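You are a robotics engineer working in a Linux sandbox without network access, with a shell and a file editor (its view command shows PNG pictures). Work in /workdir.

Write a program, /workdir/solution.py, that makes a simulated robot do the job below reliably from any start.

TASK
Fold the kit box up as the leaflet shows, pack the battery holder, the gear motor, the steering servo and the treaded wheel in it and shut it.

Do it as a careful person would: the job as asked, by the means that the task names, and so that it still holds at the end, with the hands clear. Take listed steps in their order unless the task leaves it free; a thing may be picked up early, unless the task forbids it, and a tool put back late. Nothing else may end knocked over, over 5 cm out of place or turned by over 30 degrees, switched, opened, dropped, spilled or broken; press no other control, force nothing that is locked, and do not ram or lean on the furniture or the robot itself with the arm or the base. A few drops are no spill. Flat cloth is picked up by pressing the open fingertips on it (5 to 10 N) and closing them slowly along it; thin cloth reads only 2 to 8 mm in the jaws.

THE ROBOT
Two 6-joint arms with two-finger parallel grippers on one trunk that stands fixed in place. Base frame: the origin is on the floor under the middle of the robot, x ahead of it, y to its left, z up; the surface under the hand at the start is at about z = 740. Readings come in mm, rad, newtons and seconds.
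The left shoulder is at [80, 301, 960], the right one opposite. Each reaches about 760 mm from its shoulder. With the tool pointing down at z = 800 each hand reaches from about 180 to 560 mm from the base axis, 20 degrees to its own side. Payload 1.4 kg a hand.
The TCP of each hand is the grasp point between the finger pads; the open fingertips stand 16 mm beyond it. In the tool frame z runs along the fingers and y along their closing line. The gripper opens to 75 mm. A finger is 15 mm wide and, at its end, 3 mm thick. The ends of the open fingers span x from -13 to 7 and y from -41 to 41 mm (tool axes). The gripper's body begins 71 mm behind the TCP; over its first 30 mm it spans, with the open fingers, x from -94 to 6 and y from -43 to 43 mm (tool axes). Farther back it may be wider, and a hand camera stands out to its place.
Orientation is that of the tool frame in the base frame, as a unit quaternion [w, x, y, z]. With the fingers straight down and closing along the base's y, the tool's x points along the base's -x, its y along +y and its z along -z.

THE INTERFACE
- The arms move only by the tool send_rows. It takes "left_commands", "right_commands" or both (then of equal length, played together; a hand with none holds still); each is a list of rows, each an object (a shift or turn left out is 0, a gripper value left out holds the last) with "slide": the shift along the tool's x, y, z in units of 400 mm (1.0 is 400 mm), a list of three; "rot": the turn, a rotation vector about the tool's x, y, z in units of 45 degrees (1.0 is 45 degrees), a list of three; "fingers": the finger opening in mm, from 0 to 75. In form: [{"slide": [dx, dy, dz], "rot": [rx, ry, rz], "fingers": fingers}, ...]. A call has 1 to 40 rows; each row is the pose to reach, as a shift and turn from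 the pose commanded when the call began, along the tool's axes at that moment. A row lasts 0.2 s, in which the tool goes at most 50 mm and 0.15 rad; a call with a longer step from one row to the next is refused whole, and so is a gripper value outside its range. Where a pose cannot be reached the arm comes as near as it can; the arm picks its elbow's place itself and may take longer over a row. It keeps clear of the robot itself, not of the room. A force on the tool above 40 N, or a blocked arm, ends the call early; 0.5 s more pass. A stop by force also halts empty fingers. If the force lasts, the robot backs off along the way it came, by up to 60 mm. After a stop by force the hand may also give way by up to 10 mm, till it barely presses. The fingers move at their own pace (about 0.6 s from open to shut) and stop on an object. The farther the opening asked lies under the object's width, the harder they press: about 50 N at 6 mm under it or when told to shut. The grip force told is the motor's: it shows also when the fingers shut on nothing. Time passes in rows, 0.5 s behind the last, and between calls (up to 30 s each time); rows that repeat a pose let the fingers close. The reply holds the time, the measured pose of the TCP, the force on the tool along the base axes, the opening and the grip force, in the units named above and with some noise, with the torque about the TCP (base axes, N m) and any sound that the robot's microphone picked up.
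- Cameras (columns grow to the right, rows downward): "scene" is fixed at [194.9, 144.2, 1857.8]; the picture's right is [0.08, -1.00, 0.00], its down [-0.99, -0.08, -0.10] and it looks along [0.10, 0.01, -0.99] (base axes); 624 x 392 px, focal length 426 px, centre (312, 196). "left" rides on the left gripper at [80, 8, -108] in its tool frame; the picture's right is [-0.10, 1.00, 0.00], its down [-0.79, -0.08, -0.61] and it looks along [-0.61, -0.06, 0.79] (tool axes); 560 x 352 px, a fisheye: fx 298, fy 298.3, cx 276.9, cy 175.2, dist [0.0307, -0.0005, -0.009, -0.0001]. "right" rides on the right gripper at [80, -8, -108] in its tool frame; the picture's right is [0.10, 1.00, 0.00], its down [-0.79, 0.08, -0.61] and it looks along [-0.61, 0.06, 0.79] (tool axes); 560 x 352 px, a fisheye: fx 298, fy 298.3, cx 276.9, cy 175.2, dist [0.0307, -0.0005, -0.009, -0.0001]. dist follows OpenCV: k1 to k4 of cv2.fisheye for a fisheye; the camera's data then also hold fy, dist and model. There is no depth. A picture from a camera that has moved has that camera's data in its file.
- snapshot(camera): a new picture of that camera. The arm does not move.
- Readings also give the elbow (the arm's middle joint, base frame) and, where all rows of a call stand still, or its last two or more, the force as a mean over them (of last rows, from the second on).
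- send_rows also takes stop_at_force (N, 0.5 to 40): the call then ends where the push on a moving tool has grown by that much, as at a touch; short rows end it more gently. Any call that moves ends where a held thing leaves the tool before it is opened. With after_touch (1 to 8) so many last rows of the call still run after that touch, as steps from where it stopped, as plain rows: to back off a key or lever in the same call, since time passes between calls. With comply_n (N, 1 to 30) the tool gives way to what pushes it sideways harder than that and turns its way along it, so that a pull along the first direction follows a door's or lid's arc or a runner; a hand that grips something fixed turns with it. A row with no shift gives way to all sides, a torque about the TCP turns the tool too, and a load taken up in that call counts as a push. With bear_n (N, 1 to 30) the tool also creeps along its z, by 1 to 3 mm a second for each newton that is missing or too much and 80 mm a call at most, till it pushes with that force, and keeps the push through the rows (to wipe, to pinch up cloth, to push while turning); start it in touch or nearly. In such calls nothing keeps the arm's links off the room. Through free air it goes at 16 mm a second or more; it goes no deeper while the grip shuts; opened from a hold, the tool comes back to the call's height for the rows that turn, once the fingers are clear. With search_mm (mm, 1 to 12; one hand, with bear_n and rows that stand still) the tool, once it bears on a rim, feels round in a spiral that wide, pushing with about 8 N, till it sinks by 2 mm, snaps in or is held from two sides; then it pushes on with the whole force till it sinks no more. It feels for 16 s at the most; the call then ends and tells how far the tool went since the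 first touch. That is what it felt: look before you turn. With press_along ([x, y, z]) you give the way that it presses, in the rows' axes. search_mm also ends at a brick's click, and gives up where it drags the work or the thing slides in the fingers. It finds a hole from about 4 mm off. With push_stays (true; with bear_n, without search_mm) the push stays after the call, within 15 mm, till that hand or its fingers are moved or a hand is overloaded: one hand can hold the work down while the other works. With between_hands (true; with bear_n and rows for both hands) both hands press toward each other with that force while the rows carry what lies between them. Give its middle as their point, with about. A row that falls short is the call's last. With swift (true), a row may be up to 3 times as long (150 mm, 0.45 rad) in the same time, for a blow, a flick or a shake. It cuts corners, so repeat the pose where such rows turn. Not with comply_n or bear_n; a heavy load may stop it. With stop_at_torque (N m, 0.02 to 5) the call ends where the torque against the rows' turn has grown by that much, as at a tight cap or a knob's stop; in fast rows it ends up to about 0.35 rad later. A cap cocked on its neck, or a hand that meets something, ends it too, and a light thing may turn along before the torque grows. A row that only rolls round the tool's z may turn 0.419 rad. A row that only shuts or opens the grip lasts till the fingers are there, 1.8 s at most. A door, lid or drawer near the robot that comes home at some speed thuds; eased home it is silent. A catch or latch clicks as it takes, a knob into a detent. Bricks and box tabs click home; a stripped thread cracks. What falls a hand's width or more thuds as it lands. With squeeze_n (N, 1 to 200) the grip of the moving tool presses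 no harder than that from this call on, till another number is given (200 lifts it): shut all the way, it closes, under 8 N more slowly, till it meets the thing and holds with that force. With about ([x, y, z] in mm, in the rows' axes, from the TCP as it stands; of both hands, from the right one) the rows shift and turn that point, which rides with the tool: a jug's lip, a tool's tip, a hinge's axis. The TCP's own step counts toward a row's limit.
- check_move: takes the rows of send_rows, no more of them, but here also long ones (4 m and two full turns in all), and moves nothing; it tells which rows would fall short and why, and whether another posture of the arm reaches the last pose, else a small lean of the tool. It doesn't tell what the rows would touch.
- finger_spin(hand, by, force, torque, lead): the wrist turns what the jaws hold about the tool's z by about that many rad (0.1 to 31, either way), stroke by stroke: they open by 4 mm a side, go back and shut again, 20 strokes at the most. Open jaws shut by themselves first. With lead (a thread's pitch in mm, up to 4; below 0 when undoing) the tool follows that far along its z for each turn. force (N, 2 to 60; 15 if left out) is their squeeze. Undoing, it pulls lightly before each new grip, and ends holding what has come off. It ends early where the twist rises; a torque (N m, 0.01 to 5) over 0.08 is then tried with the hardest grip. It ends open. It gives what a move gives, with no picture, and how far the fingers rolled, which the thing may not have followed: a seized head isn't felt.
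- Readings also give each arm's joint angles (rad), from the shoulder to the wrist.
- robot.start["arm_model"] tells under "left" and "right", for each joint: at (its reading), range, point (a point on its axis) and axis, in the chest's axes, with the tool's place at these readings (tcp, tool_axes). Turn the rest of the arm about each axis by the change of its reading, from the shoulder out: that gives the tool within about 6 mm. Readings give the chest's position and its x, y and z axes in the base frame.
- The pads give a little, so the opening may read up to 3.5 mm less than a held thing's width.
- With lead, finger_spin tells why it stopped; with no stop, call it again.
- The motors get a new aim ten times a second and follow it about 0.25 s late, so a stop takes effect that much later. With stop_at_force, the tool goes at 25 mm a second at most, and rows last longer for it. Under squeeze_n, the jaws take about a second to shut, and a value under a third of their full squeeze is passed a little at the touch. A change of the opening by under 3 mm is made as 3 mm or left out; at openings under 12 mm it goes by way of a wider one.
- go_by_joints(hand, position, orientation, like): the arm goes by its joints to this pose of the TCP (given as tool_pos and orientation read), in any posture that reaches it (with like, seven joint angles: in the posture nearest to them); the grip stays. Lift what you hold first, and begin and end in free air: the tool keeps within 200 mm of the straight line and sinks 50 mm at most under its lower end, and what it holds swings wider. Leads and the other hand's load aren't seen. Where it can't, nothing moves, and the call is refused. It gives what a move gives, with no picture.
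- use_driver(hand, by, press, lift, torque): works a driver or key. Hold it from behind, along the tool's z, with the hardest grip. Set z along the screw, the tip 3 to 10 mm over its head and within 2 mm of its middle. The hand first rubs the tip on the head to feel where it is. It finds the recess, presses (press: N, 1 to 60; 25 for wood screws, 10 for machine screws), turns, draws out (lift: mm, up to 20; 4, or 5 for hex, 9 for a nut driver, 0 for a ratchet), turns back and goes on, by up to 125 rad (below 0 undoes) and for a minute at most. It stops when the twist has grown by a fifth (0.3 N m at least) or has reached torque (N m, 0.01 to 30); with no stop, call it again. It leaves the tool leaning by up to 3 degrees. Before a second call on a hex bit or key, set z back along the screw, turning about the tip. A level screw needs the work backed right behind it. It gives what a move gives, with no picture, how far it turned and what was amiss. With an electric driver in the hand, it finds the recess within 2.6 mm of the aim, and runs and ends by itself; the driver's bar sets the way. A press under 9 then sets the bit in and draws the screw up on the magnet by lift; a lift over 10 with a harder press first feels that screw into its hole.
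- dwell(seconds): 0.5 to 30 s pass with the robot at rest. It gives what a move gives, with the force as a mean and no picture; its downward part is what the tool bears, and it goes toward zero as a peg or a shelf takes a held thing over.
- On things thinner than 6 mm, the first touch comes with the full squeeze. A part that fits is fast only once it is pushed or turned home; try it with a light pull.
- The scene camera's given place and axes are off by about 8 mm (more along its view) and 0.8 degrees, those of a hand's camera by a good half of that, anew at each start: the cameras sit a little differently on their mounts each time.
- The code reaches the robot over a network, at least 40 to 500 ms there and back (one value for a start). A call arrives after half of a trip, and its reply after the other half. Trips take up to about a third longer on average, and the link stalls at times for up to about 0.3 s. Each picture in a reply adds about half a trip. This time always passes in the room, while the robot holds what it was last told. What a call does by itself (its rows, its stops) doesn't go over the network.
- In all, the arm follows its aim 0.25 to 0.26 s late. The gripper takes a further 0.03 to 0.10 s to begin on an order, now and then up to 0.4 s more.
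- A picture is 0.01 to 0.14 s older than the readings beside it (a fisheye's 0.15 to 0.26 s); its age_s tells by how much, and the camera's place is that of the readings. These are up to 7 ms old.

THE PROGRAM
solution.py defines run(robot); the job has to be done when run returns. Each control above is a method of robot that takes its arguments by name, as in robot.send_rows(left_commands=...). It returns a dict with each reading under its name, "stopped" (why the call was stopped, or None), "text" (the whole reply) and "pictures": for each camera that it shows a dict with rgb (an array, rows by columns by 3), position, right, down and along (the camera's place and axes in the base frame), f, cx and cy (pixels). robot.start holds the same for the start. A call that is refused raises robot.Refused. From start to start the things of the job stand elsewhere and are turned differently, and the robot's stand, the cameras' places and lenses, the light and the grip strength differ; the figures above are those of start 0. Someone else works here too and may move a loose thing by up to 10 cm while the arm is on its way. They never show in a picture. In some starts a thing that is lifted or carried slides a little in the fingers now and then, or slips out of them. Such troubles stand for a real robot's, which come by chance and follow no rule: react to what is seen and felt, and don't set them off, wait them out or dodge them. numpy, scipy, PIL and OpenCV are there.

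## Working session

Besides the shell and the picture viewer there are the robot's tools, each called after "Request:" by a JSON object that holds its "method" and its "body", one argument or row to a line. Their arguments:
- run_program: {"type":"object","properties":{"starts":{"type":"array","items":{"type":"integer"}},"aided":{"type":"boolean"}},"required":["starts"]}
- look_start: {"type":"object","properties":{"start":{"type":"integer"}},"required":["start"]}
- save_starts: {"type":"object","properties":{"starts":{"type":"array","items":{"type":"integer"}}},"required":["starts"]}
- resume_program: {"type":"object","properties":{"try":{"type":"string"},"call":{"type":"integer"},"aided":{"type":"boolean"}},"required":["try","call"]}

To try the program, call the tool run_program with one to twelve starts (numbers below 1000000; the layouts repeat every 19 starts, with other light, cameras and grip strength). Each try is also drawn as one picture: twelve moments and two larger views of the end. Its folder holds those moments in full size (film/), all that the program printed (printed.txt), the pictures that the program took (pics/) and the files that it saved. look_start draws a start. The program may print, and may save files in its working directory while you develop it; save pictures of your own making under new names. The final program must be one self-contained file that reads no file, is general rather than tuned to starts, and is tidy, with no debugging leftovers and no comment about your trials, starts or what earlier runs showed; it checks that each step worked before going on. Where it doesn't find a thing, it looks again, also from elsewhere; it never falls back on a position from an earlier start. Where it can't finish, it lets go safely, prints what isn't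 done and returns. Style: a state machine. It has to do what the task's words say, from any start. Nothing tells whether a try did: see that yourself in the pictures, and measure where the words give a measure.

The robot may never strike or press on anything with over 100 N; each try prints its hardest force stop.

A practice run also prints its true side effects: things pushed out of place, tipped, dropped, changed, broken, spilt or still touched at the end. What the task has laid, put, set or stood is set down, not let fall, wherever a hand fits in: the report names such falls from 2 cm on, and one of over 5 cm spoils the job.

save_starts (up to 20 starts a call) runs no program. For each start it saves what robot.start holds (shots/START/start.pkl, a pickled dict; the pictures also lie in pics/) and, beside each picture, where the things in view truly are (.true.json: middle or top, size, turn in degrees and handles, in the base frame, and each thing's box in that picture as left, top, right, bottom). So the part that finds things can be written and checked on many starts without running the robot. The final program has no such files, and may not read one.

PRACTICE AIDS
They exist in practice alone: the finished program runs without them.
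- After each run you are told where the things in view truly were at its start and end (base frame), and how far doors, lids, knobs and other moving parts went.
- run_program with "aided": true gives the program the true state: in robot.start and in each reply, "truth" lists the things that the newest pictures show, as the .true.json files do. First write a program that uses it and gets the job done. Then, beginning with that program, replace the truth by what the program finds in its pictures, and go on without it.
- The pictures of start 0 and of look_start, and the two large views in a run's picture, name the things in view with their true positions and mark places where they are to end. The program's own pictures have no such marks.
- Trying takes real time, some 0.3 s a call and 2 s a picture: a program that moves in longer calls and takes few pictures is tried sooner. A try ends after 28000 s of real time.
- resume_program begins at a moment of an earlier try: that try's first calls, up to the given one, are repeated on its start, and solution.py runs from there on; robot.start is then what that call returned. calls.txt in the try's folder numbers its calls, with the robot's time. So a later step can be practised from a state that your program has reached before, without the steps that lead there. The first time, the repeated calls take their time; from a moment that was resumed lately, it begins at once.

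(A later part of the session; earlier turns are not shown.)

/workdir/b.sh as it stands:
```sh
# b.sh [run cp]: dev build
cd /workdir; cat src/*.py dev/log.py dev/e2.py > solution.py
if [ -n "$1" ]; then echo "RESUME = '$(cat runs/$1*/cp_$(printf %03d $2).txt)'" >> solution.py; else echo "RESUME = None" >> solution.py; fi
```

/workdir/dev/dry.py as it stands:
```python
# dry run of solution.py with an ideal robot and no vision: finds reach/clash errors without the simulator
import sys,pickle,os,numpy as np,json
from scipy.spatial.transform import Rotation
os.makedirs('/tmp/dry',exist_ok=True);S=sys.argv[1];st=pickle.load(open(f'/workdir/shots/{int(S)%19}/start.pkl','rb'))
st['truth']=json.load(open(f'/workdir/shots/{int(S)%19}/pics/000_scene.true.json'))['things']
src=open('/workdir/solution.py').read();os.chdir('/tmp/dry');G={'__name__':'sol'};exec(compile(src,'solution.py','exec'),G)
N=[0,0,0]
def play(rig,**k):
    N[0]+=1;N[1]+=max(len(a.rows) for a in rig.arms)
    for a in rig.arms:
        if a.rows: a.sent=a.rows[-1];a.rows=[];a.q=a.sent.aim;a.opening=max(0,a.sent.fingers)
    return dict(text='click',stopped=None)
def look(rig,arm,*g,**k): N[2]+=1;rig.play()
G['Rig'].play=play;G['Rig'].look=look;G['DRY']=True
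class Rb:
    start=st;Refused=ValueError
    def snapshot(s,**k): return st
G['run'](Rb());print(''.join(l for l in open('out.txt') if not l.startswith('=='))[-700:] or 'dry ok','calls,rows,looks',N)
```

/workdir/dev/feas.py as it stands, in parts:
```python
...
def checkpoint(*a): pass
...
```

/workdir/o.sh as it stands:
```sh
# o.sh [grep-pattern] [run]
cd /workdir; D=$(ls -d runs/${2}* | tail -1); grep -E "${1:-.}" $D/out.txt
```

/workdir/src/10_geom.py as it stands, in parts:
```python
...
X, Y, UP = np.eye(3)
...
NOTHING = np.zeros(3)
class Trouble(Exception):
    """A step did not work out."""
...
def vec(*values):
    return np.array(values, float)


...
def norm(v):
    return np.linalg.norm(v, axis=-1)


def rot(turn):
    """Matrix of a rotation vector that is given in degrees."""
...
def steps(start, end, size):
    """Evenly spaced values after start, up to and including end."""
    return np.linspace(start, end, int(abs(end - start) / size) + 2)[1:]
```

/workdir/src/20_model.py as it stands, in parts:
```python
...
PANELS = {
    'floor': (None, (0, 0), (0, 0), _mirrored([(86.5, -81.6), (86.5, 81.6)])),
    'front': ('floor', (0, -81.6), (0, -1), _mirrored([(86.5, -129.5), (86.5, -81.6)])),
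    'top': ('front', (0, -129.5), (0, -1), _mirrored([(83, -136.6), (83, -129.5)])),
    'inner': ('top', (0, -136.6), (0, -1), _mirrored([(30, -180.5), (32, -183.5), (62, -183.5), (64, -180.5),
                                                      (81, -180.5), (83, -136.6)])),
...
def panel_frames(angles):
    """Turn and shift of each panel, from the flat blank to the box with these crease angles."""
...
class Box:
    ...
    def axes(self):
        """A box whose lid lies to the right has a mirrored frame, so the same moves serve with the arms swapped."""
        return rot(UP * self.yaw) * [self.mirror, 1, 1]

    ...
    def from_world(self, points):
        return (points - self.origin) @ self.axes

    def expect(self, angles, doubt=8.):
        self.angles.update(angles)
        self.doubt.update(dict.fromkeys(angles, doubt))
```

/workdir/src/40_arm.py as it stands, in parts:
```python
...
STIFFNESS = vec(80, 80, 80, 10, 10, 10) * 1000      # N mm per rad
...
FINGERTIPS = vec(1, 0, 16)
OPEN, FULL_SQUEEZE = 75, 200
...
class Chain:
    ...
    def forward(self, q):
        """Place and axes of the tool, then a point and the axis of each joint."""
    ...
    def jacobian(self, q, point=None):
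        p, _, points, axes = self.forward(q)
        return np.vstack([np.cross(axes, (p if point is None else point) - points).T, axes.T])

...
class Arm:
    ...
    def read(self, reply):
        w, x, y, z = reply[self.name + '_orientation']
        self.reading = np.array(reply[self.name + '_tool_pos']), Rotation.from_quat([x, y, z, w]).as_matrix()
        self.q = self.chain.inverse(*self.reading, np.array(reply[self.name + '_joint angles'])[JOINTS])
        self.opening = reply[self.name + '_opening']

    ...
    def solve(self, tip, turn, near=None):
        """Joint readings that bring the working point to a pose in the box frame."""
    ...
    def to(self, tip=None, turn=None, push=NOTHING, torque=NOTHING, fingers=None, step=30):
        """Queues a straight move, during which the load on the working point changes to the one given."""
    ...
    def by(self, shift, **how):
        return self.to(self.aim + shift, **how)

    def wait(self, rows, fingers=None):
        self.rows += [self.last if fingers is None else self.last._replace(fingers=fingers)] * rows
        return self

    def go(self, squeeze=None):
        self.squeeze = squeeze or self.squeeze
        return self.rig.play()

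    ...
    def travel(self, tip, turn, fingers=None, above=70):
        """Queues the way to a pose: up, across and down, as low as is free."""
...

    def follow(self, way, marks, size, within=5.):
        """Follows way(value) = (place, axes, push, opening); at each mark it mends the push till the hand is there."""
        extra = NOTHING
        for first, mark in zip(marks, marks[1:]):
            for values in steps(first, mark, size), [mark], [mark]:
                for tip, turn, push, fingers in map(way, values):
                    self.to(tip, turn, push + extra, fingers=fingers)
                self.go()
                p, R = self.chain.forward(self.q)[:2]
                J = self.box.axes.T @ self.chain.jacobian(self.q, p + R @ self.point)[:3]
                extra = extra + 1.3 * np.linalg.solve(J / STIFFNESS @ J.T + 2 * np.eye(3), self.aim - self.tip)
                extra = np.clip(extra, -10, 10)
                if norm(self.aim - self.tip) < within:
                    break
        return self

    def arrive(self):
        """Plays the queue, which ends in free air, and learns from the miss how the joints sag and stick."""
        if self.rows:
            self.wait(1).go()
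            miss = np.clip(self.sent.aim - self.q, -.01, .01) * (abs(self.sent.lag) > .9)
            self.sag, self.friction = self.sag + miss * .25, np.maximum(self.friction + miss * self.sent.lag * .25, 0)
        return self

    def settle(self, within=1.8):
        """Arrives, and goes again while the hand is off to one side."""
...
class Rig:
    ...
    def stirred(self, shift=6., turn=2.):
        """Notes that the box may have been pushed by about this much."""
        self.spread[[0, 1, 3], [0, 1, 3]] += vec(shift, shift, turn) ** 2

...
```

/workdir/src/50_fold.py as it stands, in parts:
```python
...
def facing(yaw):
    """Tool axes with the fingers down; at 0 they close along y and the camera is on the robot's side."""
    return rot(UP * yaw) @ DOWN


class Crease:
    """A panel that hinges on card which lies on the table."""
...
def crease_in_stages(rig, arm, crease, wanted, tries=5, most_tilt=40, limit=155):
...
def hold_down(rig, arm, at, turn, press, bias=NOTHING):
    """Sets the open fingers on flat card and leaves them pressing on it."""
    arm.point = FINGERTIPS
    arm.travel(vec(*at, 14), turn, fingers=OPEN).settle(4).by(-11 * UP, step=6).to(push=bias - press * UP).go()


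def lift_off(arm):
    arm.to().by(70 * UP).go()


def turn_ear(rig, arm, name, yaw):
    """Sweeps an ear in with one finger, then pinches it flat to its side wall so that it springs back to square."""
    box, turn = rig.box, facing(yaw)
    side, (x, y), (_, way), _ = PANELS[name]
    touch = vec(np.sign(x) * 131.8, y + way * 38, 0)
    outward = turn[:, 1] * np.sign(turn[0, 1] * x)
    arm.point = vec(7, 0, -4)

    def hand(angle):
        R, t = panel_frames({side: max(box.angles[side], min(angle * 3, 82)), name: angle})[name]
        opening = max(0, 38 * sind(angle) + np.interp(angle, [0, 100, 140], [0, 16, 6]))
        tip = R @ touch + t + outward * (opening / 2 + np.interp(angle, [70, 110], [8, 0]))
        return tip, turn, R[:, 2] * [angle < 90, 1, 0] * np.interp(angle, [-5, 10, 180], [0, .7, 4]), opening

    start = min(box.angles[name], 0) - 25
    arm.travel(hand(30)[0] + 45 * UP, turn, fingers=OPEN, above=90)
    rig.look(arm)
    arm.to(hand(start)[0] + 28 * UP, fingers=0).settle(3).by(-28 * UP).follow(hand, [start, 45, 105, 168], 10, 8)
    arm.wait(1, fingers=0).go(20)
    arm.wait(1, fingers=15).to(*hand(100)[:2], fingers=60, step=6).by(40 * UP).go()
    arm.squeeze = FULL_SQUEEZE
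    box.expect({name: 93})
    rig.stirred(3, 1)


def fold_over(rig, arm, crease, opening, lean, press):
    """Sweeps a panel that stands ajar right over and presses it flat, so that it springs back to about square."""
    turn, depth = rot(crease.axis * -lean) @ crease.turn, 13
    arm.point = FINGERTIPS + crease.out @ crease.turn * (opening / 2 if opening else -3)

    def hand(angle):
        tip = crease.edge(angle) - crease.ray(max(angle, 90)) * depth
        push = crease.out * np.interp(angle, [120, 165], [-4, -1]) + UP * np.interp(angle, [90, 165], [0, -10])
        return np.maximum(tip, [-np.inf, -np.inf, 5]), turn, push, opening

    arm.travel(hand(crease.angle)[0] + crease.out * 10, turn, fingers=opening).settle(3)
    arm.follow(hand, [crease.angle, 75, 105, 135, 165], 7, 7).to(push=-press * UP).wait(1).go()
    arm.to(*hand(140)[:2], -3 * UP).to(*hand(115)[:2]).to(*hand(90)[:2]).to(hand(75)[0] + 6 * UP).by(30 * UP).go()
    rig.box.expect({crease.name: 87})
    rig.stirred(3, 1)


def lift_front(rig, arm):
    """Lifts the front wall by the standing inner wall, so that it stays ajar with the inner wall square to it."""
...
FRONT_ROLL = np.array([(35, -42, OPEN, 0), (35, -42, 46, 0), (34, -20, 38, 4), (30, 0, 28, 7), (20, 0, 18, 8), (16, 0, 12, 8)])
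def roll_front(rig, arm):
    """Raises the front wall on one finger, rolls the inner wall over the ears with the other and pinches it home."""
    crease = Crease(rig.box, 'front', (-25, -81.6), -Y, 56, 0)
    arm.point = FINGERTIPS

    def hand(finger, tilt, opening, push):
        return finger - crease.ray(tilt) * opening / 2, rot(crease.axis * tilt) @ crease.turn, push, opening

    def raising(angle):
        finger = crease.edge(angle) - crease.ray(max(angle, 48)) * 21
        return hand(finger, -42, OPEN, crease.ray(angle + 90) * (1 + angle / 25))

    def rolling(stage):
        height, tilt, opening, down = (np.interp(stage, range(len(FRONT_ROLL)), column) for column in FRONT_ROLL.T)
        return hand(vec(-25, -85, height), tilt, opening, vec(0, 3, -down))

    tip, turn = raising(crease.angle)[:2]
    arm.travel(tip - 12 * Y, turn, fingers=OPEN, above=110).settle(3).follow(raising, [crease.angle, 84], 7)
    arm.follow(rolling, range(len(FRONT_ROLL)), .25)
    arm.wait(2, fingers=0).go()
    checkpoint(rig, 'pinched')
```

```bash
cd /workdir && python3 - <<'E'
import re
s=open('src/40_arm.py').read()
a=s.index('    def follow('); b=s.index('    def arrive(')
s=s[:a]+'''    def follow(self, way, marks, size, within=5., tries=3):
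        """Follows way(value) = (place, axes, push, opening); at each mark it mends the push till the hand is there."""
        extra = NOTHING
        for first, mark in zip(marks, marks[1:]):
            for values in [steps(first, mark, size)] + [[mark]] * (tries - 1):
                for tip, turn, push, fingers in map(way, values):
                    self.to(tip, turn, push + extra, fingers=fingers)
                self.go()
                p, R = self.chain.forward(self.q)[:2]
                J = self.box.axes.T @ self.chain.jacobian(self.q, p + R @ self.point)[:3]
                extra = extra + 1.3 * np.linalg.solve(J / STIFFNESS @ J.T + 2 * np.eye(3), self.aim - self.tip)
                extra = np.clip(extra, -8, 8)
                if norm(self.aim - self.tip) < within:
                    break
            if norm(self.aim - self.tip) > within + 10:
                raise Trouble('the %s hand is held up' % self.name)
        return self

'''+s[b:]
open('src/40_arm.py','w').write(s)
s=open('src/50_fold.py').read()
s=s.replace("arm.follow(rolling, range(len(FRONT_ROLL)), .25)","arm.follow(rolling, range(len(FRONT_ROLL)), .25, 8, 14)")
open('src/50_fold.py','w').write(s)
E
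cat > dev/e2.py <<'E'
def park(arm):
    s = 1 if arm.name == 'left' else -1
    arm.travel(arm.box.from_world(vec(280, 400 * s, 900)), facing(0)).go()
LEANING = rot(X * -38) @ facing(-90)
def main(robot, rig):
    L, R = rig.arms; box = rig.box
    for a in rig.arms: a.squeeze = 200
    roll_front(rig, R)
    R.to(push=-18 * UP).wait(2).go()
    R.to().go()
    R.wait(2, fingers=30).go()
    R.by(60 * UP).go()
    checkpoint(rig, 'open')
E
sh b.sh 041 116
```

```text
(no output)
```

Request:
{"method": "resume_program", "body": {
  "try": "041_start3",
  "call": 116,
  "aided": true
}}

```text
start 3: the program ran to its end; ended at 282 s after 28 calls; force stops 0; side effects: kit box is still touched; picture: runs/044_start3/film.png
truly, at the start (base frame, mm): kit box middle [357.0, -132.0, 741.0], turned -9.0 degrees; battery holder middle [438.0, -417.0, 749.0], turned 53.0 degrees; kit box inside top [357.0, -130.0, 743.0], turned -9.0 degrees; gear motor middle [441.0, 262.0, 749.0], turned -70.0 degrees; steering servo middle [284.0, 199.0, 749.0], turned -140.0 degrees; treaded wheel middle [612.0, -343.0, 749.0], turned 178.0 degrees; kit box left lid wing middle [291.0, 91.0, 741.0], turned to 0.0 degrees (shut 90.0, open 0.0); kit box left back ear middle [265.0, -11.0, 741.0], turned to 0.0 degrees (shut 90.0, open 0.0); kit box lid middle [390.0, 72.0, 741.0], turned to 0.0 degrees (shut 90.0, open 0.0); kit box back wall middle [374.0, -27.0, 741.0], turned to -0.0 degrees (shut 90.0, open 0.0); kit box lid flap middle [405.0, 167.0, 741.0], turned to 0.0 degrees (shut 90.0, open 0.0); kit box left side middle [248.0, -114.0, 741.0], turned to 0.0 degrees (shut 90.0, open 0.0); kit box right lid wing middle [489.0, 59.0, 741.0], turned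 to 0.0 degrees (shut 90.0, open 0.0); kit box right back ear middle [483.0, -45.0, 741.0], turned to 0.0 degrees (shut 90.0, open 0.0); kit box right side middle [466.0, -149.0, 741.0], turned to 0.0 degrees (shut 90.0, open 0.0); kit box left front ear middle [231.0, -220.0, 741.0], turned to -0.0 degrees (shut 90.0, open 0.0)
truly, at the end (base frame, mm): kit box middle [384.0, -140.0, 741.0], turned -6.0 degrees; battery holder middle [438.0, -417.0, 749.0], turned 53.0 degrees; kit box inside top [385.0, -138.0, 743.0], turned -6.0 degrees; gear motor middle [441.0, 262.0, 749.0], turned -70.0 degrees; steering servo middle [284.0, 199.0, 749.0], turned -140.0 degrees; treaded wheel middle [612.0, -343.0, 749.0], turned 178.0 degrees; kit box inner wall middle [375.0, -228.0, 795.0], turned to 78.7 degrees (shut 90.0, open 0.0); kit box wall top middle [373.0, -250.0, 783.0], turned to 28.7 degrees (shut 90.0, open 0.0); kit box back wall middle [396.0, -34.0, 742.0], turned to 0.0 degrees (shut 90.0, open 0.0); kit box left front ear middle [312.0, -212.0, 772.0], turned to 86.8 degrees (shut 90.0, open 0.0); kit box front wall middle [374.0, -235.0, 761.0], turned to 53.1 degrees (shut 90.0, open 0.0); kit box right side middle [474.0, -149.0, 765.0], turned to 82.5 degrees (shut 90.0, open 0.0); kit box left side middle [293.0, -130.0, 765.0], turned to 76.5 degrees (shut 90.0, open 0.0); kit box right front ear middle [436.0, -225.0, 769.0], turned to 88.7 degrees (shut 90.0, open 0.0); kit box right back ear middle [490.0, -46.0, 765.0], turned to -11.6 degrees (shut 90.0, open 0.0); kit box left back ear middle [304.0, -25.0, 765.0], turned to 0.4 degrees (shut 90.0, open 0.0)
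truly, parts that move: kit box left lid wing turns from 90 (shut) to 0 (open) degrees: 0 at the start, 0 to 0 on the way, 0 at the end; kit box left back ear turns from 90 (shut) to 0 (open) degrees: 0 at the start, 0 to 0.4 on the way, 0.4 at the end; kit box lid turns from 90 (shut) to 0 (open) degrees: 0 at the start, 0 to 0 on the way, -0 at the end; kit box back wall turns from 90 (shut) to 0 (open) degrees: -0 at the start, -0 to -0 on the way, 0 at the end; kit box lid flap turns from 90 (shut) to 0 (open) degrees: 0 at the start, 0 to 0 on the way, 0 at the end; kit box left side turns from 90 (shut) to 0 (open) degrees: 0 at the start, 0 to 89.5 on the way, 76.5 at the end; kit box right lid wing turns from 90 (shut) to 0 (open) degrees: 0 at the start, 0 to 0 on the way, 0 at the end; kit box right back ear turns from 90 (shut) to 0 (open) degrees: 0 at the start, -11.6 to 0 on the way, -11.6 at the end
```

```bash
cd /workdir && sh o.sh
```

```text
#117 r roll_front -25,-101,37 e-1,-1,-1 r0,0,0 F-1,0,-1 o75 
*118 r follow -25,-59,61 e-1,2,2 r1,1,-0 F0,3,-1 o75 front=84
*119 r follow -25,-68,50 e-1,2,1 r0,1,-0 F2,0,-1 o46/1 front=87 inner=75
*120 r follow -25,-67,40 e0,6,10 r2,0,0 F1,4,-7 o38 fe+=108 fe-=105 front=94 s-=76 top=6
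*121 r follow -25,-67,40 e0,6,9 r2,0,0 F2,1,-8 o38/1 inner=77
*122 r follow -25,-67,40 e0,5,8 r1,0,0 F1,1,-10 o38/2 inner=79
#123 r follow -25,-67,40 e1,5,7 r1,0,0 F1,1,-12 o38/1 
*124 r follow -25,-67,40 e1,4,7 r1,0,0 F0,1,-11 o38/1 inner=82 s-=78
#125 r follow -25,-67,40 e1,4,6 r1,0,0 F1,0,-10 o38/2 
*126 r follow -25,-71,30 e1,10,18 r5,1,0 F2,6,-26 o34/32 inner=87 s+=80 s-=80
*127 r follow -25,-71,30 e1,9,18 r4,1,-0 F1,3,-26 o34/30 fe+=106 inner=91
*128 r follow -25,-71,30 e1,8,18 r3,1,-0 F2,0,-27 o33/29 inner=95 top=2
*129 r follow -25,-71,30 e1,5,17 r2,1,-0 F2,-1,-26 o32/24 inner=97 s+=82
*130 r follow -25,-71,30 e1,5,17 r2,1,-0 F0,-3,-27 o32/18 fe+=104 fe-=103 front=92 s-=82
*131 r follow -25,-71,30 e1,4,16 r2,1,-0 F1,-3,-24 o31/15 inner=100
*132 r follow -25,-71,30 e1,4,16 r1,1,-0 F1,-3,-25 o30/12 s+=83
*133 r follow -25,-71,30 e-1,-5,-10 r-2,0,0 F2,-3,-8 o28/2 fe+=90 fe-=90 inner=134 s+=88 s-=88 top=19
#134 r follow -25,-71,30 e-1,-5,-10 r-2,0,0 F0,-3,-5 o28/1 
#135 r follow -25,-71,30 e0,-4,-10 r-1,0,0 F-1,-2,-3 o28/1 
*136 r follow -25,-71,30 e-1,-3,-8 r-1,0,0 F1,-3,-1 o28/1 front=90 top=16
#137 r follow -25,-71,30 e-1,-2,-7 r-1,1,0 F0,-3,1 o28/1 
*138 r follow -25,-76,20 e0,1,2 r0,0,-0 F1,0,-6 o17/40 top=25
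*139 r follow -25,-79,16 e1,2,5 r0,0,-0 F0,-3,-6 o14/17 box=384,-140,741,-6,0 inner=128 top=40
*140 r roll_front -25,-79,16 e1,0,3 r0,0,0 F0,-3,-2 o8/40 inner=124 top=55
== CP 140 pinched
*141 r main -25,-79,16 e1,0,2 r0,0,0 F-1,0,-21 o8/40 inner=122 top=58
#142 r main -25,-79,16 e1,1,3 r0,0,0 F0,-1,-4 o8/40 
*143 r main -25,-79,16 e1,1,2 r0,0,-0 F1,-1,-2 o30 inner=116 top=42
*144 r main -25,-79,76 e-1,2,1 r0,0,-0 F2,0,1 o30 fe-=87 front=53 inner=79 s+=82 s-=77 top=29
== CP 144 open
```

```bash
cd /workdir
for r in 033 034 039 040 041; do echo "--- $r"; sed -n '/^def main/,/^RESUME/p' runs/$r*/solution.py | grep -v '^RESUME' | cut -c1-200; done
```

```text
--- 033
def main(robot, rig):
    L, R = rig.arms; box = rig.box
    crease_in_stages(rig, R, Crease(box, ['side+'], (86.5, -20), X, 47.5, 90), 85, 1)
    drag(rig, R, (-20, 0), X * 40, 8)
    crease_in_stages(rig, R, Crease(box, ['side-'], (-86.5, -50), -X, 47.5, 90), 85, 3)
--- 034
def main(robot, rig):
    L, R = rig.arms; box = rig.box
    crease_in_stages(rig, R, Crease(box, ['side-'], (-86.5, -50), -X, 47.5, 90), 75, 3, 36)
    park(R)
    crease_in_stages(rig, L, Crease(box, ['wing+'], (82.5, 220), X, 38.7, -90), 90, 4, 40, 178)
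--- 039
def main(robot, rig):
    for a in rig.arms: a.squeeze = 200
    L, R = rig.arms; box = rig.box
    box.expect({'front ear+': -10})
    crease_in_stages(rig, R, Crease(box, 'inner', (-25, -136.6), -Y, 44, 0), 75, 3, 40, 170)
    L.travel(vec(0, 190, 100), facing(-90), OPEN); rig.look(L)
    hold_down(rig, L, (0, 150), LEANING, 25)
    R.travel(vec(-25, -112, 30), facing(0), 0).to(vec(-25, -146, 30), step=10).by(50 * UP).go(); box.expect({'inner': 55}, 15)
    for n in '-+': turn_ear(rig, R, 'front ear' + n, -85)
    lift_off(L)
    R.point = FINGERTIPS; R.travel(vec(-25, -150, 80), facing(0), OPEN); rig.look(R)
    hold_down(rig, L, (0, 25), LEANING, 25, -4 * Y)
    checkpoint(rig, 'ears')
    lift_front(rig, R)
    checkpoint(rig, 'front')
    roll_front(rig, R)
--- 040
def main(robot, rig):
    for a in rig.arms: a.squeeze = 200
    L, R = rig.arms; box = rig.box
    L.travel(vec(0, 190, 100), facing(-90), OPEN); rig.look(L)
    hold_down(rig, L, (0, 150), LEANING, 25)
    for n in '-+': turn_ear(rig, R, 'front ear' + n, -85)
    lift_off(L)
    R.point = FINGERTIPS; R.travel(vec(-25, -150, 80), facing(0), OPEN); rig.look(R)
    hold_down(rig, L, (0, 25), LEANING, 25, -4 * Y)
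    checkpoint(rig, 'ears')
    if 'DRY' not in globals() and TRUE['front ear+'][0] + TRUE['front ear-'][0] < 150: return
    crease_inner(rig, R)
    lift_front(rig, R)
    checkpoint(rig, 'front')
    roll_front(rig, R)
--- 041
def main(robot, rig):
    L, R = rig.arms; box = rig.box
    crease_inner(rig, R)
    if 'DRY' not in globals() and TRUE['inner'][0] < 65: return
    lift_front(rig, R)
    checkpoint(rig, 'front')
    roll_front(rig, R)
```

```bash
cd /workdir && cat > dev/e2.py <<'E'
def park(arm):
    s = 1 if arm.name == 'left' else -1
    arm.travel(arm.box.from_world(vec(280, 400 * s, 900)), facing(0)).go()
LEANING = rot(X * -38) @ facing(-90)
def main(robot, rig):
    L, R = rig.arms; box = rig.box
    for a in rig.arms: a.squeeze = 200
    crease_in_stages(rig, R, Crease(box, 'side-', (-86.5, -50), -X, 47.5, 90), 95, 1, 36, 170)
    crease_in_stages(rig, R, Crease(box, 'side+', (86.5, -20), X, 47.5, 90), 95, 1, 40, 170)
E
sh b.sh 034 61; python3 dev/dry.py 3 | tail -3
```

```text
dry ok calls,rows,looks [16, 150, 4]
```

Request:
{"method": "resume_program", "body": {
  "try": "034_start3",
  "call": 61,
  "aided": true
}}

```text
start 3: the program ran to its end; ended at 186 s after 20 calls; force stops 0; side effects: none; picture: runs/045_start3/film.png
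truly, at the start (base frame, mm): kit box middle [357.0, -132.0, 741.0], turned -9.0 degrees; battery holder middle [438.0, -417.0, 749.0], turned 53.0 degrees; kit box inside top [357.0, -130.0, 743.0], turned -9.0 degrees; gear motor middle [441.0, 262.0, 749.0], turned -70.0 degrees; steering servo middle [284.0, 199.0, 749.0], turned -140.0 degrees; treaded wheel middle [612.0, -343.0, 749.0], turned 178.0 degrees; kit box left lid wing middle [291.0, 91.0, 741.0], turned to 0.0 degrees (shut 90.0, open 0.0); kit box left back ear middle [265.0, -11.0, 741.0], turned to 0.0 degrees (shut 90.0, open 0.0); kit box lid middle [390.0, 72.0, 741.0], turned to 0.0 degrees (shut 90.0, open 0.0); kit box back wall middle [374.0, -27.0, 741.0], turned to -0.0 degrees (shut 90.0, open 0.0); kit box lid flap middle [405.0, 167.0, 741.0], turned to 0.0 degrees (shut 90.0, open 0.0); kit box left side middle [248.0, -114.0, 741.0], turned to 0.0 degrees (shut 90.0, open 0.0); kit box right lid wing middle [489.0, 59.0, 741.0], turned to 0.0 degrees (shut 90.0, open 0.0); kit box right back ear middle [483.0, -45.0, 741.0], turned to 0.0 degrees (shut 90.0, open 0.0); kit box right side middle [466.0, -149.0, 741.0], turned to 0.0 degrees (shut 90.0, open 0.0); kit box left front ear middle [231.0, -220.0, 741.0], turned to -0.0 degrees (shut 90.0, open 0.0)
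truly, at the end (base frame, mm): kit box middle [381.0, -134.0, 742.0], turned -6.0 degrees; battery holder middle [438.0, -417.0, 749.0], turned 53.0 degrees; kit box inside top [381.0, -133.0, 743.0], turned -6.0 degrees; gear motor middle [441.0, 262.0, 749.0], turned -70.0 degrees; steering servo middle [284.0, 199.0, 749.0], turned -140.0 degrees; treaded wheel middle [612.0, -343.0, 749.0], turned 178.0 degrees; kit box right side middle [468.0, -144.0, 766.0], turned to 87.4 degrees (shut 90.0, open 0.0); kit box right front ear middle [468.0, -249.0, 765.0], turned to -23.5 degrees (shut 90.0, open 0.0); kit box right back ear middle [490.0, -42.0, 765.0], turned to -23.5 degrees (shut 90.0, open 0.0); kit box front wall middle [370.0, -240.0, 742.0], turned to 0.0 degrees (shut 90.0, open 0.0); kit box wall top middle [367.0, -267.0, 742.0], turned to -0.0 degrees (shut 90.0, open 0.0); kit box back wall middle [392.0, -29.0, 742.0], turned to -0.0 degrees (shut 90.0, open 0.0); kit box inner wall middle [364.0, -294.0, 742.0], turned to 0.0 degrees (shut 90.0, open 0.0); kit box left side middle [293.0, -125.0, 766.0], turned to 85.0 degrees (shut 90.0, open 0.0); kit box left front ear middle [276.0, -231.0, 765.0], turned to -11.0 degrees (shut 90.0, open 0.0); kit box left back ear middle [299.0, -20.0, 765.0], turned to -11.2 degrees (shut 90.0, open 0.0)
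truly, parts that move: kit box left lid wing turns from 90 (shut) to 0 (open) degrees: 0 at the start, 0 to 0 on the way, 0 at the end; kit box left back ear turns from 90 (shut) to 0 (open) degrees: 0 at the start, -28.4 to 0.4 on the way, -11.2 at the end; kit box lid turns from 90 (shut) to 0 (open) degrees: 0 at the start, 0 to 0 on the way, 0 at the end; kit box back wall turns from 90 (shut) to 0 (open) degrees: -0 at the start, -0 to -0 on the way, -0 at the end; kit box lid flap turns from 90 (shut) to 0 (open) degrees: 0 at the start, 0 to 0 on the way, 0 at the end; kit box left side turns from 90 (shut) to 0 (open) degrees: 0 at the start, 0 to 149.1 on the way, 85 at the end; kit box right lid wing turns from 90 (shut) to 0 (open) degrees: 0 at the start, 0 to 0 on the way, 0 at the end; kit box right back ear turns from 90 (shut) to 0 (open) degrees: 0 at the start, -41.6 to 0 on the way, -23.5 at the end
```

```bash
cd /workdir && sh o.sh
```

```text
#62 r crease_in_stages -114,-50,74 e0,0,-0 r0,0,-0 F0,1,0 o75 
L63 r crease_in_stages 206/0.79/8964 d0,0,0 r0,0,-0 boxerr2,-5,-0
== CP 63 side-
#64 r bend -75,-50,23 e-1,1,1 r0,0,0 F0,0,-1 o75 
#65 r bend -75,-50,15 e1,2,-4 r1,0,0 F2,1,-26 o74 
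*66 r bend -75,-50,15 e5,0,-2 r0,-1,0 F5,2,-27 o66 s-=85
*67 r bend -50,-50,5 e-3,0,9 r0,1,-1 F4,1,-27 o19/6 be-=-28 fe-=-28 s-=149
*68 r bend -72,-50,21 e2,2,-1 r1,0,-1 F-2,1,-26 o74 be-=-11 fe-=-11 s-=85
#69 r bend -72,-50,63 e1,1,-0 r0,0,-0 F-2,-2,1 o75 
#70 r crease_in_stages -114,-50,75 e3,1,0 r0,0,0 F-1,-1,0 o75 
L71 r crease_in_stages 195/0.77/9719 d1,1,-4 r1,0,-0 boxerr1,-4,-0 s- 74~2(85)
== CP 71 side-
#72 r crease_in_stages 114,-20,75 e-1,-2,2 r0,0,-0 F3,1,-1 o75 
L73 r crease_in_stages 196/0.78/17103 d0,0,5 r1,1,-0 boxerr0,-4,-0 s- 75~2(85)
== CP 73 side+
#74 r bend 71,-20,26 e-2,0,-3 r0,1,0 F0,0,-1 o75 
#75 r bend 71,-20,18 e-7,-2,-4 r-1,2,-0 F2,1,-28 o74 
*76 r bend 71,-20,18 e-7,-2,-4 r-1,1,0 F-2,0,-28 o66 s+=90
*77 r bend 46,-20,6 e1,-4,6 r-2,-1,-1 F0,1,-29 o19/4 be+=-42 fe+=-41 s+=153
*78 r bend 68,-20,22 e-1,-2,-1 r-1,0,-1 F3,0,-28 o74 be+=-24 fe+=-24 s+=88
#79 r bend 68,-20,67 e1,1,0 r0,0,0 F3,1,-1 o75 
#80 r crease_in_stages 114,-20,75 e0,1,-0 r0,0,-0 F3,2,0 o75 
L81 r crease_in_stages 171/0.75/17516 d-7,-3,-4 r-1,2,-0 boxerr0,-4,-0 s+ 99~10(87) s- 76~2(85)
== CP 81 side+
```

```bash
cd /workdir && cat > dev/e2.py <<'E'
def park(arm):
    s = 1 if arm.name == 'left' else -1
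    arm.travel(arm.box.from_world(vec(280, 400 * s, 900)), facing(0)).go()
LEANING = rot(X * -38) @ facing(-90)
def main(robot, rig):
    L, R = rig.arms; box = rig.box
    box.expect({'side-': 85, 'side+': 86}, 2); box.expect({n + s: -17 for n in ('front ear', 'back ear') for s in '+-'}, 8)
    crease_in_stages(rig, R, Crease(box, 'inner', (-25, -136.6), -Y, 44, 0), 12, 2, 40, 170)
    L.travel(vec(0, 190, 100), facing(-90), OPEN); rig.look(L)
    hold_down(rig, L, (0, 150), LEANING, 25)
    for n in '-+': turn_ear(rig, R, 'front ear' + n, -85)
    lift_off(L)
    R.point = FINGERTIPS; R.travel(vec(-25, -150, 80), facing(0), OPEN); rig.look(R)
    hold_down(rig, L, (0, 25), LEANING, 25, -4 * Y)
    checkpoint(rig, 'ears')
    if 'DRY' not in globals() and TRUE['front ear+'][0] + TRUE['front ear-'][0] < 150: return
    fold_over(rig, R, Crease(box, 'inner', (0, -136.6), -Y, 44, 0), 0, 20, 20)
    checkpoint(rig, 'inner')
    if 'DRY' not in globals() and TRUE['inner'][0] < 65: return
    lift_front(rig, R)
    checkpoint(rig, 'front')
E
python3 - <<'E'
s=open('/workdir/src/50_fold.py').read()
s=s.replace("max(box.angles[side], min(angle * 3, 82))","max(box.angles[side], min(angle * 3, 92))")
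open('/workdir/src/50_fold.py','w').write(s)
E
sh b.sh 045 81; python3 dev/dry.py 3 | tail -3
```

```text
dry ok calls,rows,looks [43, 317, 6]
```

Request:
{"method": "resume_program", "body": {
  "try": "045_start3",
  "call": 81,
  "aided": true
}}

```text
start 3: the program ran to its end; ended at 238 s after 25 calls; force stops 0; side effects: kit box lid is still touched; kit box left side is still touched; kit box left front ear is still touched; picture: runs/046_start3/film.png
truly, at the start (base frame, mm): kit box middle [357.0, -132.0, 741.0], turned -9.0 degrees; battery holder middle [438.0, -417.0, 749.0], turned 53.0 degrees; kit box inside top [357.0, -130.0, 743.0], turned -9.0 degrees; gear motor middle [441.0, 262.0, 749.0], turned -70.0 degrees; steering servo middle [284.0, 199.0, 749.0], turned -140.0 degrees; treaded wheel middle [612.0, -343.0, 749.0], turned 178.0 degrees; kit box left lid wing middle [291.0, 91.0, 741.0], turned to 0.0 degrees (shut 90.0, open 0.0); kit box left back ear middle [265.0, -11.0, 741.0], turned to 0.0 degrees (shut 90.0, open 0.0); kit box lid middle [390.0, 72.0, 741.0], turned to 0.0 degrees (shut 90.0, open 0.0); kit box back wall middle [374.0, -27.0, 741.0], turned to -0.0 degrees (shut 90.0, open 0.0); kit box lid flap middle [405.0, 167.0, 741.0], turned to 0.0 degrees (shut 90.0, open 0.0); kit box left side middle [248.0, -114.0, 741.0], turned to 0.0 degrees (shut 90.0, open 0.0); kit box right lid wing middle [489.0, 59.0, 741.0], turned to 0.0 degrees (shut 90.0, open 0.0); kit box right back ear middle [483.0, -45.0, 741.0], turned to 0.0 degrees (shut 90.0, open 0.0); kit box right side middle [466.0, -149.0, 741.0], turned to 0.0 degrees (shut 90.0, open 0.0); kit box left front ear middle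 [231.0, -220.0, 741.0], turned to -0.0 degrees (shut 90.0, open 0.0)
truly, at the end (base frame, mm): kit box middle [397.0, -122.0, 745.0], turned -2.0 degrees; battery holder middle [438.0, -417.0, 749.0], turned 53.0 degrees; kit box inside top [397.0, -120.0, 746.0], turned -2.0 degrees; gear motor middle [441.0, 262.0, 749.0], turned -70.0 degrees; steering servo middle [284.0, 199.0, 749.0], turned -140.0 degrees; treaded wheel middle [612.0, -343.0, 749.0], turned 178.0 degrees; kit box left front ear middle [312.0, -167.0, 771.0], turned to 167.9 degrees (shut 90.0, open 0.0); kit box left side middle [308.0, -117.0, 769.0], turned to 85.0 degrees (shut 90.0, open 0.0); kit box lid middle [406.0, 84.0, 741.0], turned to 0.4 degrees (shut 90.0, open 0.0); kit box back wall middle [401.0, -16.0, 742.0], turned to 1.5 degrees (shut 90.0, open 0.0); kit box left back ear middle [308.0, -13.0, 764.0], turned to -11.2 degrees (shut 90.0, open 0.0); kit box left lid wing middle [306.0, 92.0, 742.0], turned to 0.2 degrees (shut 90.0, open 0.0); kit box right lid wing middle [506.0, 83.0, 742.0], turned to 0.2 degrees (shut 90.0, open 0.0); kit box right back ear middle [500.0, -23.0, 764.0], turned to -23.5 degrees (shut 90.0, open 0.0); kit box front wall middle [392.0, -228.0, 748.0], turned to -0.9 degrees (shut 90.0, open 0.0); kit box wall top middle [391.0, -255.0, 749.0], turned to 2.2 degrees (shut 90.0, open 0.0)
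truly, parts that move: kit box left lid wing turns from 90 (shut) to 0 (open) degrees: 0 at the start, 0 to 0.2 on the way, 0.2 at the end; kit box left back ear turns from 90 (shut) to 0 (open) degrees: 0 at the start, -28.4 to 0.4 on the way, -11.2 at the end; kit box lid turns from 90 (shut) to 0 (open) degrees: 0 at the start, 0 to 0.4 on the way, 0.4 at the end; kit box back wall turns from 90 (shut) to 0 (open) degrees: -0 at the start, -0 to 4.4 on the way, 1.5 at the end; kit box lid flap turns from 90 (shut) to 0 (open) degrees: 0 at the start, 0 to 0 on the way, 0 at the end; kit box left side turns from 90 (shut) to 0 (open) degrees: 0 at the start, 0 to 149.1 on the way, 85 at the end; kit box right lid wing turns from 90 (shut) to 0 (open) degrees: 0 at the start, 0 to 0.2 on the way, 0.2 at the end; kit box right back ear turns from 90 (shut) to 0 (open) degrees: 0 at the start, -41.6 to 0 on the way, -23.5 at the end
```

```bash
cd /workdir && sh o.sh '^[^#]'
```

```text
L83 r crease_in_stages 249/0.97/1654 d0,3,-1 r0,-1,0 boxerr0,-6,0 fe+ -26~2(-24) fe- -11~2(-11) be+ -17~8(-24) be- -10~2(-11)
== CP 83 inner
*87 r bend -25,-148,1 e0,3,0 r1,0,0 F-1,4,-26 o68/8 box=381,-136,742,-6,0
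*88 r bend -25,-134,22 e-1,3,-2 r0,0,-0 F2,5,-27 o58/8 inner=51 top=9
*89 r bend -25,-143,23 e1,-1,-0 r-1,0,1 F1,-1,-25 o73 inner=22 top=1
L92 r crease_in_stages 275/0.98/1828 d0,-1,-2 r0,0,-0 boxerr0,-5,0 be+ -17~8(-24) inner 24~2(22)
== CP 92 inner
L94 l main 81/1.00/15268 d5,10,-1 r4,4,1 boxerr-2,-8,-0 be+ -23~2(-24)
L98 r turn_ear 224/0.98/17633 d-1,-2,0 r0,0,0 boxerr-1,-8,-0
*100 r follow -84,-108,46 e-1,-3,0 r-1,1,-1 F3,3,-4 o34 fe-=32 front=-2 s-=97
*101 r follow -74,-72,45 e-24,-23,-4 r-6,5,-1 F4,10,-5 o52 back=2 box=381,-135,745,-6,2 fe-=29 front=-9 s-=109 top=4
*102 r follow -74,-72,45 e-20,-17,-3 r-4,5,-2 F8,11,-5 o52 box=385,-132,745,-5,2 top=3
*103 r follow -74,-72,45 e-8,-9,-2 r-2,3,-2 F8,11,-2 o52 box=393,-127,746,-3,3 fe-=41 front=-12 s-=105
*104 r follow -82,-42,46 e21,-24,1 r-5,-3,-5 F1,17,-4 o14 back=4 box=397,-122,748,-2,4 fe-=65 s-=96
*105 r follow -82,-42,46 e15,21,10 r5,-3,-0 F3,3,-1 o14/1 fe-=166 front=-1 s-=88
*106 r follow -82,-42,46 e13,22,10 r6,-3,0 F-1,-1,-1 o14 back=2 box=397,-122,745,-2,2 fe-=168 s-=85
Traceback (most recent call last):
<run_path>.Trouble: the right hand is held up
```

```bash
cd /workdir
python3 - <<'E'
s=open('/workdir/src/50_fold.py').read()
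a=s.index('def turn_ear('); b=s.index('def fold_over(')
s=s[:a]+'''def turn_ear(rig, arm, name, first):
    """Takes an ear by its faces and twists it right round, so that it springs back to square."""
    box = rig.box
    side, (x, y), (_, way), _ = PANELS[name]
    far = np.sign(x)
    arm.point = FINGERTIPS

    def hand(angle):
        R, t = panel_frames({side: 85, name: angle})[name]
        along, down = R[:, 1] * way * far, R[:, 0] * -far
        return R @ vec(far * 117, y + way * (41 + far * 4), 1.5) + t, np.c_[along, np.cross(down, along), down]

    tip, turn = hand(first)
    arm.travel(tip + 45 * UP, turn, fingers=OPEN, above=90)
    rig.look(arm)
    arm.to(hand(0)[0] + 30 * UP).settle(3).by(-30 * UP).to(fingers=30).to(tip, fingers=14).go()
    arm.wait(1, fingers=0).go()
    for angle in [*steps(first, 167, 6), 167, *steps(167, 90, 6)]:
        arm.to(*hand(angle))
    arm.go()
    arm.wait(1, fingers=20).by(40 * UP).go()
    box.expect({name: 88}, 3)
    rig.stirred(3, 1)


'''+s[b:]
open('/workdir/src/50_fold.py','w').write(s)
s=open('/workdir/dev/e2.py').read()
s=s.replace("'front ear' + n, -85)","'front ear' + n, 12)")
import re
s='\n'.join(l for l in s.split('\n') if 'box.expect' not in l and 'crease_in_stages' not in l)
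open('/workdir/dev/e2.py','w').write(s)
E
sh b.sh 046 92; python3 dev/dry.py 3 | tail -3
```

```text
dry ok calls,rows,looks [33, 346, 4]
```

Request:
{"method": "resume_program", "body": {
  "try": "046_start3",
  "call": 92,
  "aided": true
}}

```text
start 3: the program ran to its end; ended at 296 s after 33 calls; force stops 0; side effects: kit box is still touched; kit box inner is still touched; picture: runs/047_start3/film.png
truly, at the start (base frame, mm): kit box middle [357.0, -132.0, 741.0], turned -9.0 degrees; battery holder middle [438.0, -417.0, 749.0], turned 53.0 degrees; kit box inside top [357.0, -130.0, 743.0], turned -9.0 degrees; gear motor middle [441.0, 262.0, 749.0], turned -70.0 degrees; steering servo middle [284.0, 199.0, 749.0], turned -140.0 degrees; treaded wheel middle [612.0, -343.0, 749.0], turned 178.0 degrees; kit box left lid wing middle [291.0, 91.0, 741.0], turned to 0.0 degrees (shut 90.0, open 0.0); kit box left back ear middle [265.0, -11.0, 741.0], turned to 0.0 degrees (shut 90.0, open 0.0); kit box lid middle [390.0, 72.0, 741.0], turned to 0.0 degrees (shut 90.0, open 0.0); kit box back wall middle [374.0, -27.0, 741.0], turned to -0.0 degrees (shut 90.0, open 0.0); kit box lid flap middle [405.0, 167.0, 741.0], turned to 0.0 degrees (shut 90.0, open 0.0); kit box left side middle [248.0, -114.0, 741.0], turned to 0.0 degrees (shut 90.0, open 0.0); kit box right lid wing middle [489.0, 59.0, 741.0], turned to 0.0 degrees (shut 90.0, open 0.0); kit box right back ear middle [483.0, -45.0, 741.0], turned to 0.0 degrees (shut 90.0, open 0.0); kit box right side middle [466.0, -149.0, 741.0], turned to 0.0 degrees (shut 90.0, open 0.0); kit box left front ear middle [231.0, -220.0, 741.0], turned to -0.0 degrees (shut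 90.0, open 0.0)
truly, at the end (base frame, mm): kit box middle [380.0, -136.0, 741.0], turned -6.0 degrees; battery holder middle [438.0, -417.0, 749.0], turned 53.0 degrees; kit box inside top [381.0, -134.0, 743.0], turned -6.0 degrees; gear motor middle [441.0, 262.0, 749.0], turned -70.0 degrees; steering servo middle [284.0, 199.0, 749.0], turned -140.0 degrees; treaded wheel middle [612.0, -343.0, 749.0], turned 178.0 degrees; kit box inner wall middle [366.0, -271.0, 769.0], turned to 77.4 degrees (shut 90.0, open 0.0); kit box wall top middle [366.0, -268.0, 745.0], turned to 11.4 degrees (shut 90.0, open 0.0); kit box front wall middle [369.0, -241.0, 743.0], turned to 3.0 degrees (shut 90.0, open 0.0); kit box back wall middle [392.0, -31.0, 742.0], turned to 0.0 degrees (shut 90.0, open 0.0); kit box right front ear middle [432.0, -223.0, 768.0], turned to 84.8 degrees (shut 90.0, open 0.0); kit box left front ear middle [313.0, -210.0, 768.0], turned to 85.1 degrees (shut 90.0, open 0.0); kit box left side middle [292.0, -127.0, 766.0], turned to 85.1 degrees (shut 90.0, open 0.0); kit box right side middle [469.0, -146.0, 766.0], turned to 84.0 degrees (shut 90.0, open 0.0); kit box left back ear middle [298.0, -22.0, 765.0], turned to -11.2 degrees (shut 90.0, open 0.0); kit box right back ear middle [491.0, -44.0, 764.0], turned to -23.5 degrees (shut 90.0, open 0.0)
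truly, parts that move: kit box left lid wing turns from 90 (shut) to 0 (open) degrees: 0 at the start, 0 to 0.1 on the way, 0.1 at the end; kit box left back ear turns from 90 (shut) to 0 (open) degrees: 0 at the start, -11.2 to 0 on the way, -11.2 at the end; kit box lid turns from 90 (shut) to 0 (open) degrees: 0 at the start, 0 to 0.9 on the way, 0 at the end; kit box back wall turns from 90 (shut) to 0 (open) degrees: -0 at the start, -0.9 to 0.2 on the way, 0 at the end; kit box lid flap turns from 90 (shut) to 0 (open) degrees: 0 at the start, 0 to 0 on the way, 0 at the end; kit box left side turns from 90 (shut) to 0 (open) degrees: 0 at the start, 0 to 85.4 on the way, 85.1 at the end; kit box right lid wing turns from 90 (shut) to 0 (open) degrees: 0 at the start, 0 to 0.1 on the way, 0.1 at the end; kit box right back ear turns from 90 (shut) to 0 (open) degrees: 0 at the start, -23.5 to 0 on the way, -23.5 at the end
```

```bash
cd /workdir && sh o.sh '^[^#]'
```

```text
L94 l main 81/1.00/15174 d6,9,-1 r4,4,1 boxerr-2,-8,-0 be+ -23~2(-24)
L98 r turn_ear 215/1.00/17598 d-1,-1,-0 r0,-1,0 boxerr-2,-8,-0
*100 r turn_ear -81,-114,33 e-3,-1,-1 r0,1,0 F2,0,1 o14 fe-=4
*101 r turn_ear -81,-114,33 e0,-1,-0 r0,0,0 F2,0,0 o2/55 fe-=12
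*103 r turn_ear -52,-78,35 e1,1,-0 r0,0,0 F-1,0,1 o2/56 fe-=90
*104 r turn_ear -52,-78,75 e1,1,2 r0,0,-0 F1,0,2 o20 fe-=85
L106 r turn_ear 243/0.95/5025 d-2,2,2 r0,0,-0 boxerr0,-9,-0
*108 r turn_ear 80,-122,33 e0,-2,-2 r0,0,0 F-2,0,2 o14 fe+=2 s+=84
*109 r turn_ear 80,-122,33 e-3,-1,-0 r0,1,-0 F-1,1,0 o2/55 fe+=12
*111 r turn_ear 44,-78,36 e-6,2,1 r0,1,0 F2,0,0 o2/55 fe+=90
*112 r turn_ear 44,-78,76 e2,3,2 r0,0,1 F-2,-1,0 o20 fe+=85
L115 r main 195/0.90/3760 d2,0,-2 r0,0,0 boxerr-1,-9,-0
== CP 117 ears
*120 r follow 0,-149,31 e-1,5,6 r2,0,-0 F-1,4,-2 o0/42 inner=58 top=13
*122 r follow 0,-130,32 e1,-6,-2 r-1,-1,0 F-2,5,-2 o0/42 front=2 inner=68
*123 r follow 0,-116,24 e0,-16,-14 r-4,0,0 F1,5,-3 o0/42 front=0 inner=77 top=11
*125 r follow 0,-116,24 e0,-14,-10 r-3,0,0 F-2,11,0 o0/42 front=3
Traceback (most recent call last):
<run_path>.Trouble: the right hand is held up
```

```bash
cd /workdir
sed -n '/^def hand_bodies/,/^def /p' src/30_vision.py | head -30
cp dev/e2.py dev/e_front.py
cat > dev/e2.py <<'E'
def park(arm):
    s = 1 if arm.name == 'left' else -1
    arm.travel(arm.box.from_world(vec(280, 400 * s, 900)), facing(0)).go()
LEANING = rot(X * -38) @ facing(-90)
def main(robot, rig):
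    L, R = rig.arms; box = rig.box
    R.wait(2, fingers=15).go()
    R.follow(lambda u: (vec(u, -79, 22), facing(0), -5 * X, 15), [-25, -62], 6, 5, 4)
    R.to().go()
    R.wait(2, fingers=12).go()
    for t in (8, 16, 22):
        R.to(vec(-62, -79, 22), rot(Y * t) @ facing(0)).go()
    R.point = vec(-90, 0, -68)
    for f in (8, 16, 22, 28):
        R.to(push=-f * UP).wait(1).go()
    checkpoint(rig, 'pressed')
    R.wait(2, fingers=0).go()
    R.to().go()
    R.wait(2, fingers=30).go()
    R.by(60 * UP).go()
    checkpoint(rig, 'open')
E
sh b.sh 044 140; python3 dev/dry.py 3 | tail -3
```

```text
def hand_bodies(opening):
    """Corners of the fingers and the gripper's body in the tool frame."""
    finger = [(7, 0, 16), (7, 3, 16), (-4, 0, 16), (-4, 3, 16), (-41, 0, -16), (-41, 11, -16), (-60, 0, -30),
              (7, 0, -58), (7, 24, -58), (-60, 26, -58), (-60, 0, -58)]
    body = [(x, y, z) for x, z in ((-96, -38), (6, -66), (6, -100), (-96, -100)) for y in (-60, 60)]
    return [np.array([(x, s * (y + opening / 2), z) for x, y, z in finger]) for s in (-1, 1)] + [np.array(body)]


dry ok calls,rows,looks [15, 37, 0]
```

Request:
{"method": "resume_program", "body": {
  "try": "044_start3",
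  "call": 140,
  "aided": true
}}

```text
start 3: the program ran to its end; ended at 284 s after 4 calls; force stops 0; side effects: kit box is still touched; kit box front is still touched; kit box inner is still touched; picture: runs/048_start3/film.png
truly, at the start (base frame, mm): kit box middle [357.0, -132.0, 741.0], turned -9.0 degrees; battery holder middle [438.0, -417.0, 749.0], turned 53.0 degrees; kit box inside top [357.0, -130.0, 743.0], turned -9.0 degrees; gear motor middle [441.0, 262.0, 749.0], turned -70.0 degrees; steering servo middle [284.0, 199.0, 749.0], turned -140.0 degrees; treaded wheel middle [612.0, -343.0, 749.0], turned 178.0 degrees; kit box left lid wing middle [291.0, 91.0, 741.0], turned to 0.0 degrees (shut 90.0, open 0.0); kit box left back ear middle [265.0, -11.0, 741.0], turned to 0.0 degrees (shut 90.0, open 0.0); kit box lid middle [390.0, 72.0, 741.0], turned to 0.0 degrees (shut 90.0, open 0.0); kit box back wall middle [374.0, -27.0, 741.0], turned to -0.0 degrees (shut 90.0, open 0.0); kit box lid flap middle [405.0, 167.0, 741.0], turned to 0.0 degrees (shut 90.0, open 0.0); kit box left side middle [248.0, -114.0, 741.0], turned to 0.0 degrees (shut 90.0, open 0.0); kit box right lid wing middle [489.0, 59.0, 741.0], turned to 0.0 degrees (shut 90.0, open 0.0); kit box right back ear middle [483.0, -45.0, 741.0], turned to 0.0 degrees (shut 90.0, open 0.0); kit box right side middle [466.0, -149.0, 741.0], turned to 0.0 degrees (shut 90.0, open 0.0); kit box left front ear middle [231.0, -220.0, 741.0], turned to -0.0 degrees (shut 90.0, open 0.0)
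truly, at the end (base frame, mm): kit box middle [384.0, -140.0, 742.0], turned -6.0 degrees; battery holder middle [438.0, -417.0, 749.0], turned 53.0 degrees; kit box inside top [384.0, -138.0, 743.0], turned -6.0 degrees; gear motor middle [441.0, 262.0, 749.0], turned -70.0 degrees; steering servo middle [284.0, 199.0, 749.0], turned -140.0 degrees; treaded wheel middle [612.0, -343.0, 749.0], turned 178.0 degrees; kit box left front ear middle [318.0, -211.0, 766.0], turned to 89.9 degrees (shut 90.0, open 0.0); kit box inner wall middle [376.0, -212.0, 771.0], turned to 124.0 degrees (shut 90.0, open 0.0); kit box wall top middle [375.0, -218.0, 792.0], turned to 46.3 degrees (shut 90.0, open 0.0); kit box front wall middle [375.0, -221.0, 766.0], turned to 90.5 degrees (shut 90.0, open 0.0); kit box back wall middle [396.0, -35.0, 742.0], turned to 0.0 degrees (shut 90.0, open 0.0); kit box left side middle [297.0, -130.0, 766.0], turned to 88.6 degrees (shut 90.0, open 0.0); kit box right side middle [471.0, -149.0, 766.0], turned to 88.7 degrees (shut 90.0, open 0.0); kit box right back ear middle [487.0, -46.0, 765.0], turned to -11.6 degrees (shut 90.0, open 0.0); kit box left back ear middle [309.0, -26.0, 765.0], turned to 0.4 degrees (shut 90.0, open 0.0); kit box right front ear middle [433.0, -224.0, 766.0], turned to 89.9 degrees (shut 90.0, open 0.0)
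truly, parts that move: kit box left lid wing turns from 90 (shut) to 0 (open) degrees: 0 at the start, 0 to 0 on the way, 0 at the end; kit box left back ear turns from 90 (shut) to 0 (open) degrees: 0 at the start, 0 to 0.4 on the way, 0.4 at the end; kit box lid turns from 90 (shut) to 0 (open) degrees: 0 at the start, 0 to 0 on the way, -0 at the end; kit box back wall turns from 90 (shut) to 0 (open) degrees: -0 at the start, -0 to -0 on the way, 0 at the end; kit box lid flap turns from 90 (shut) to 0 (open) degrees: 0 at the start, 0 to 0 on the way, 0 at the end; kit box left side turns from 90 (shut) to 0 (open) degrees: 0 at the start, 0 to 89.5 on the way, 88.6 at the end; kit box right lid wing turns from 90 (shut) to 0 (open) degrees: 0 at the start, 0 to 0 on the way, 0 at the end; kit box right back ear turns from 90 (shut) to 0 (open) degrees: 0 at the start, -11.6 to 0 on the way, -11.6 at the end
```

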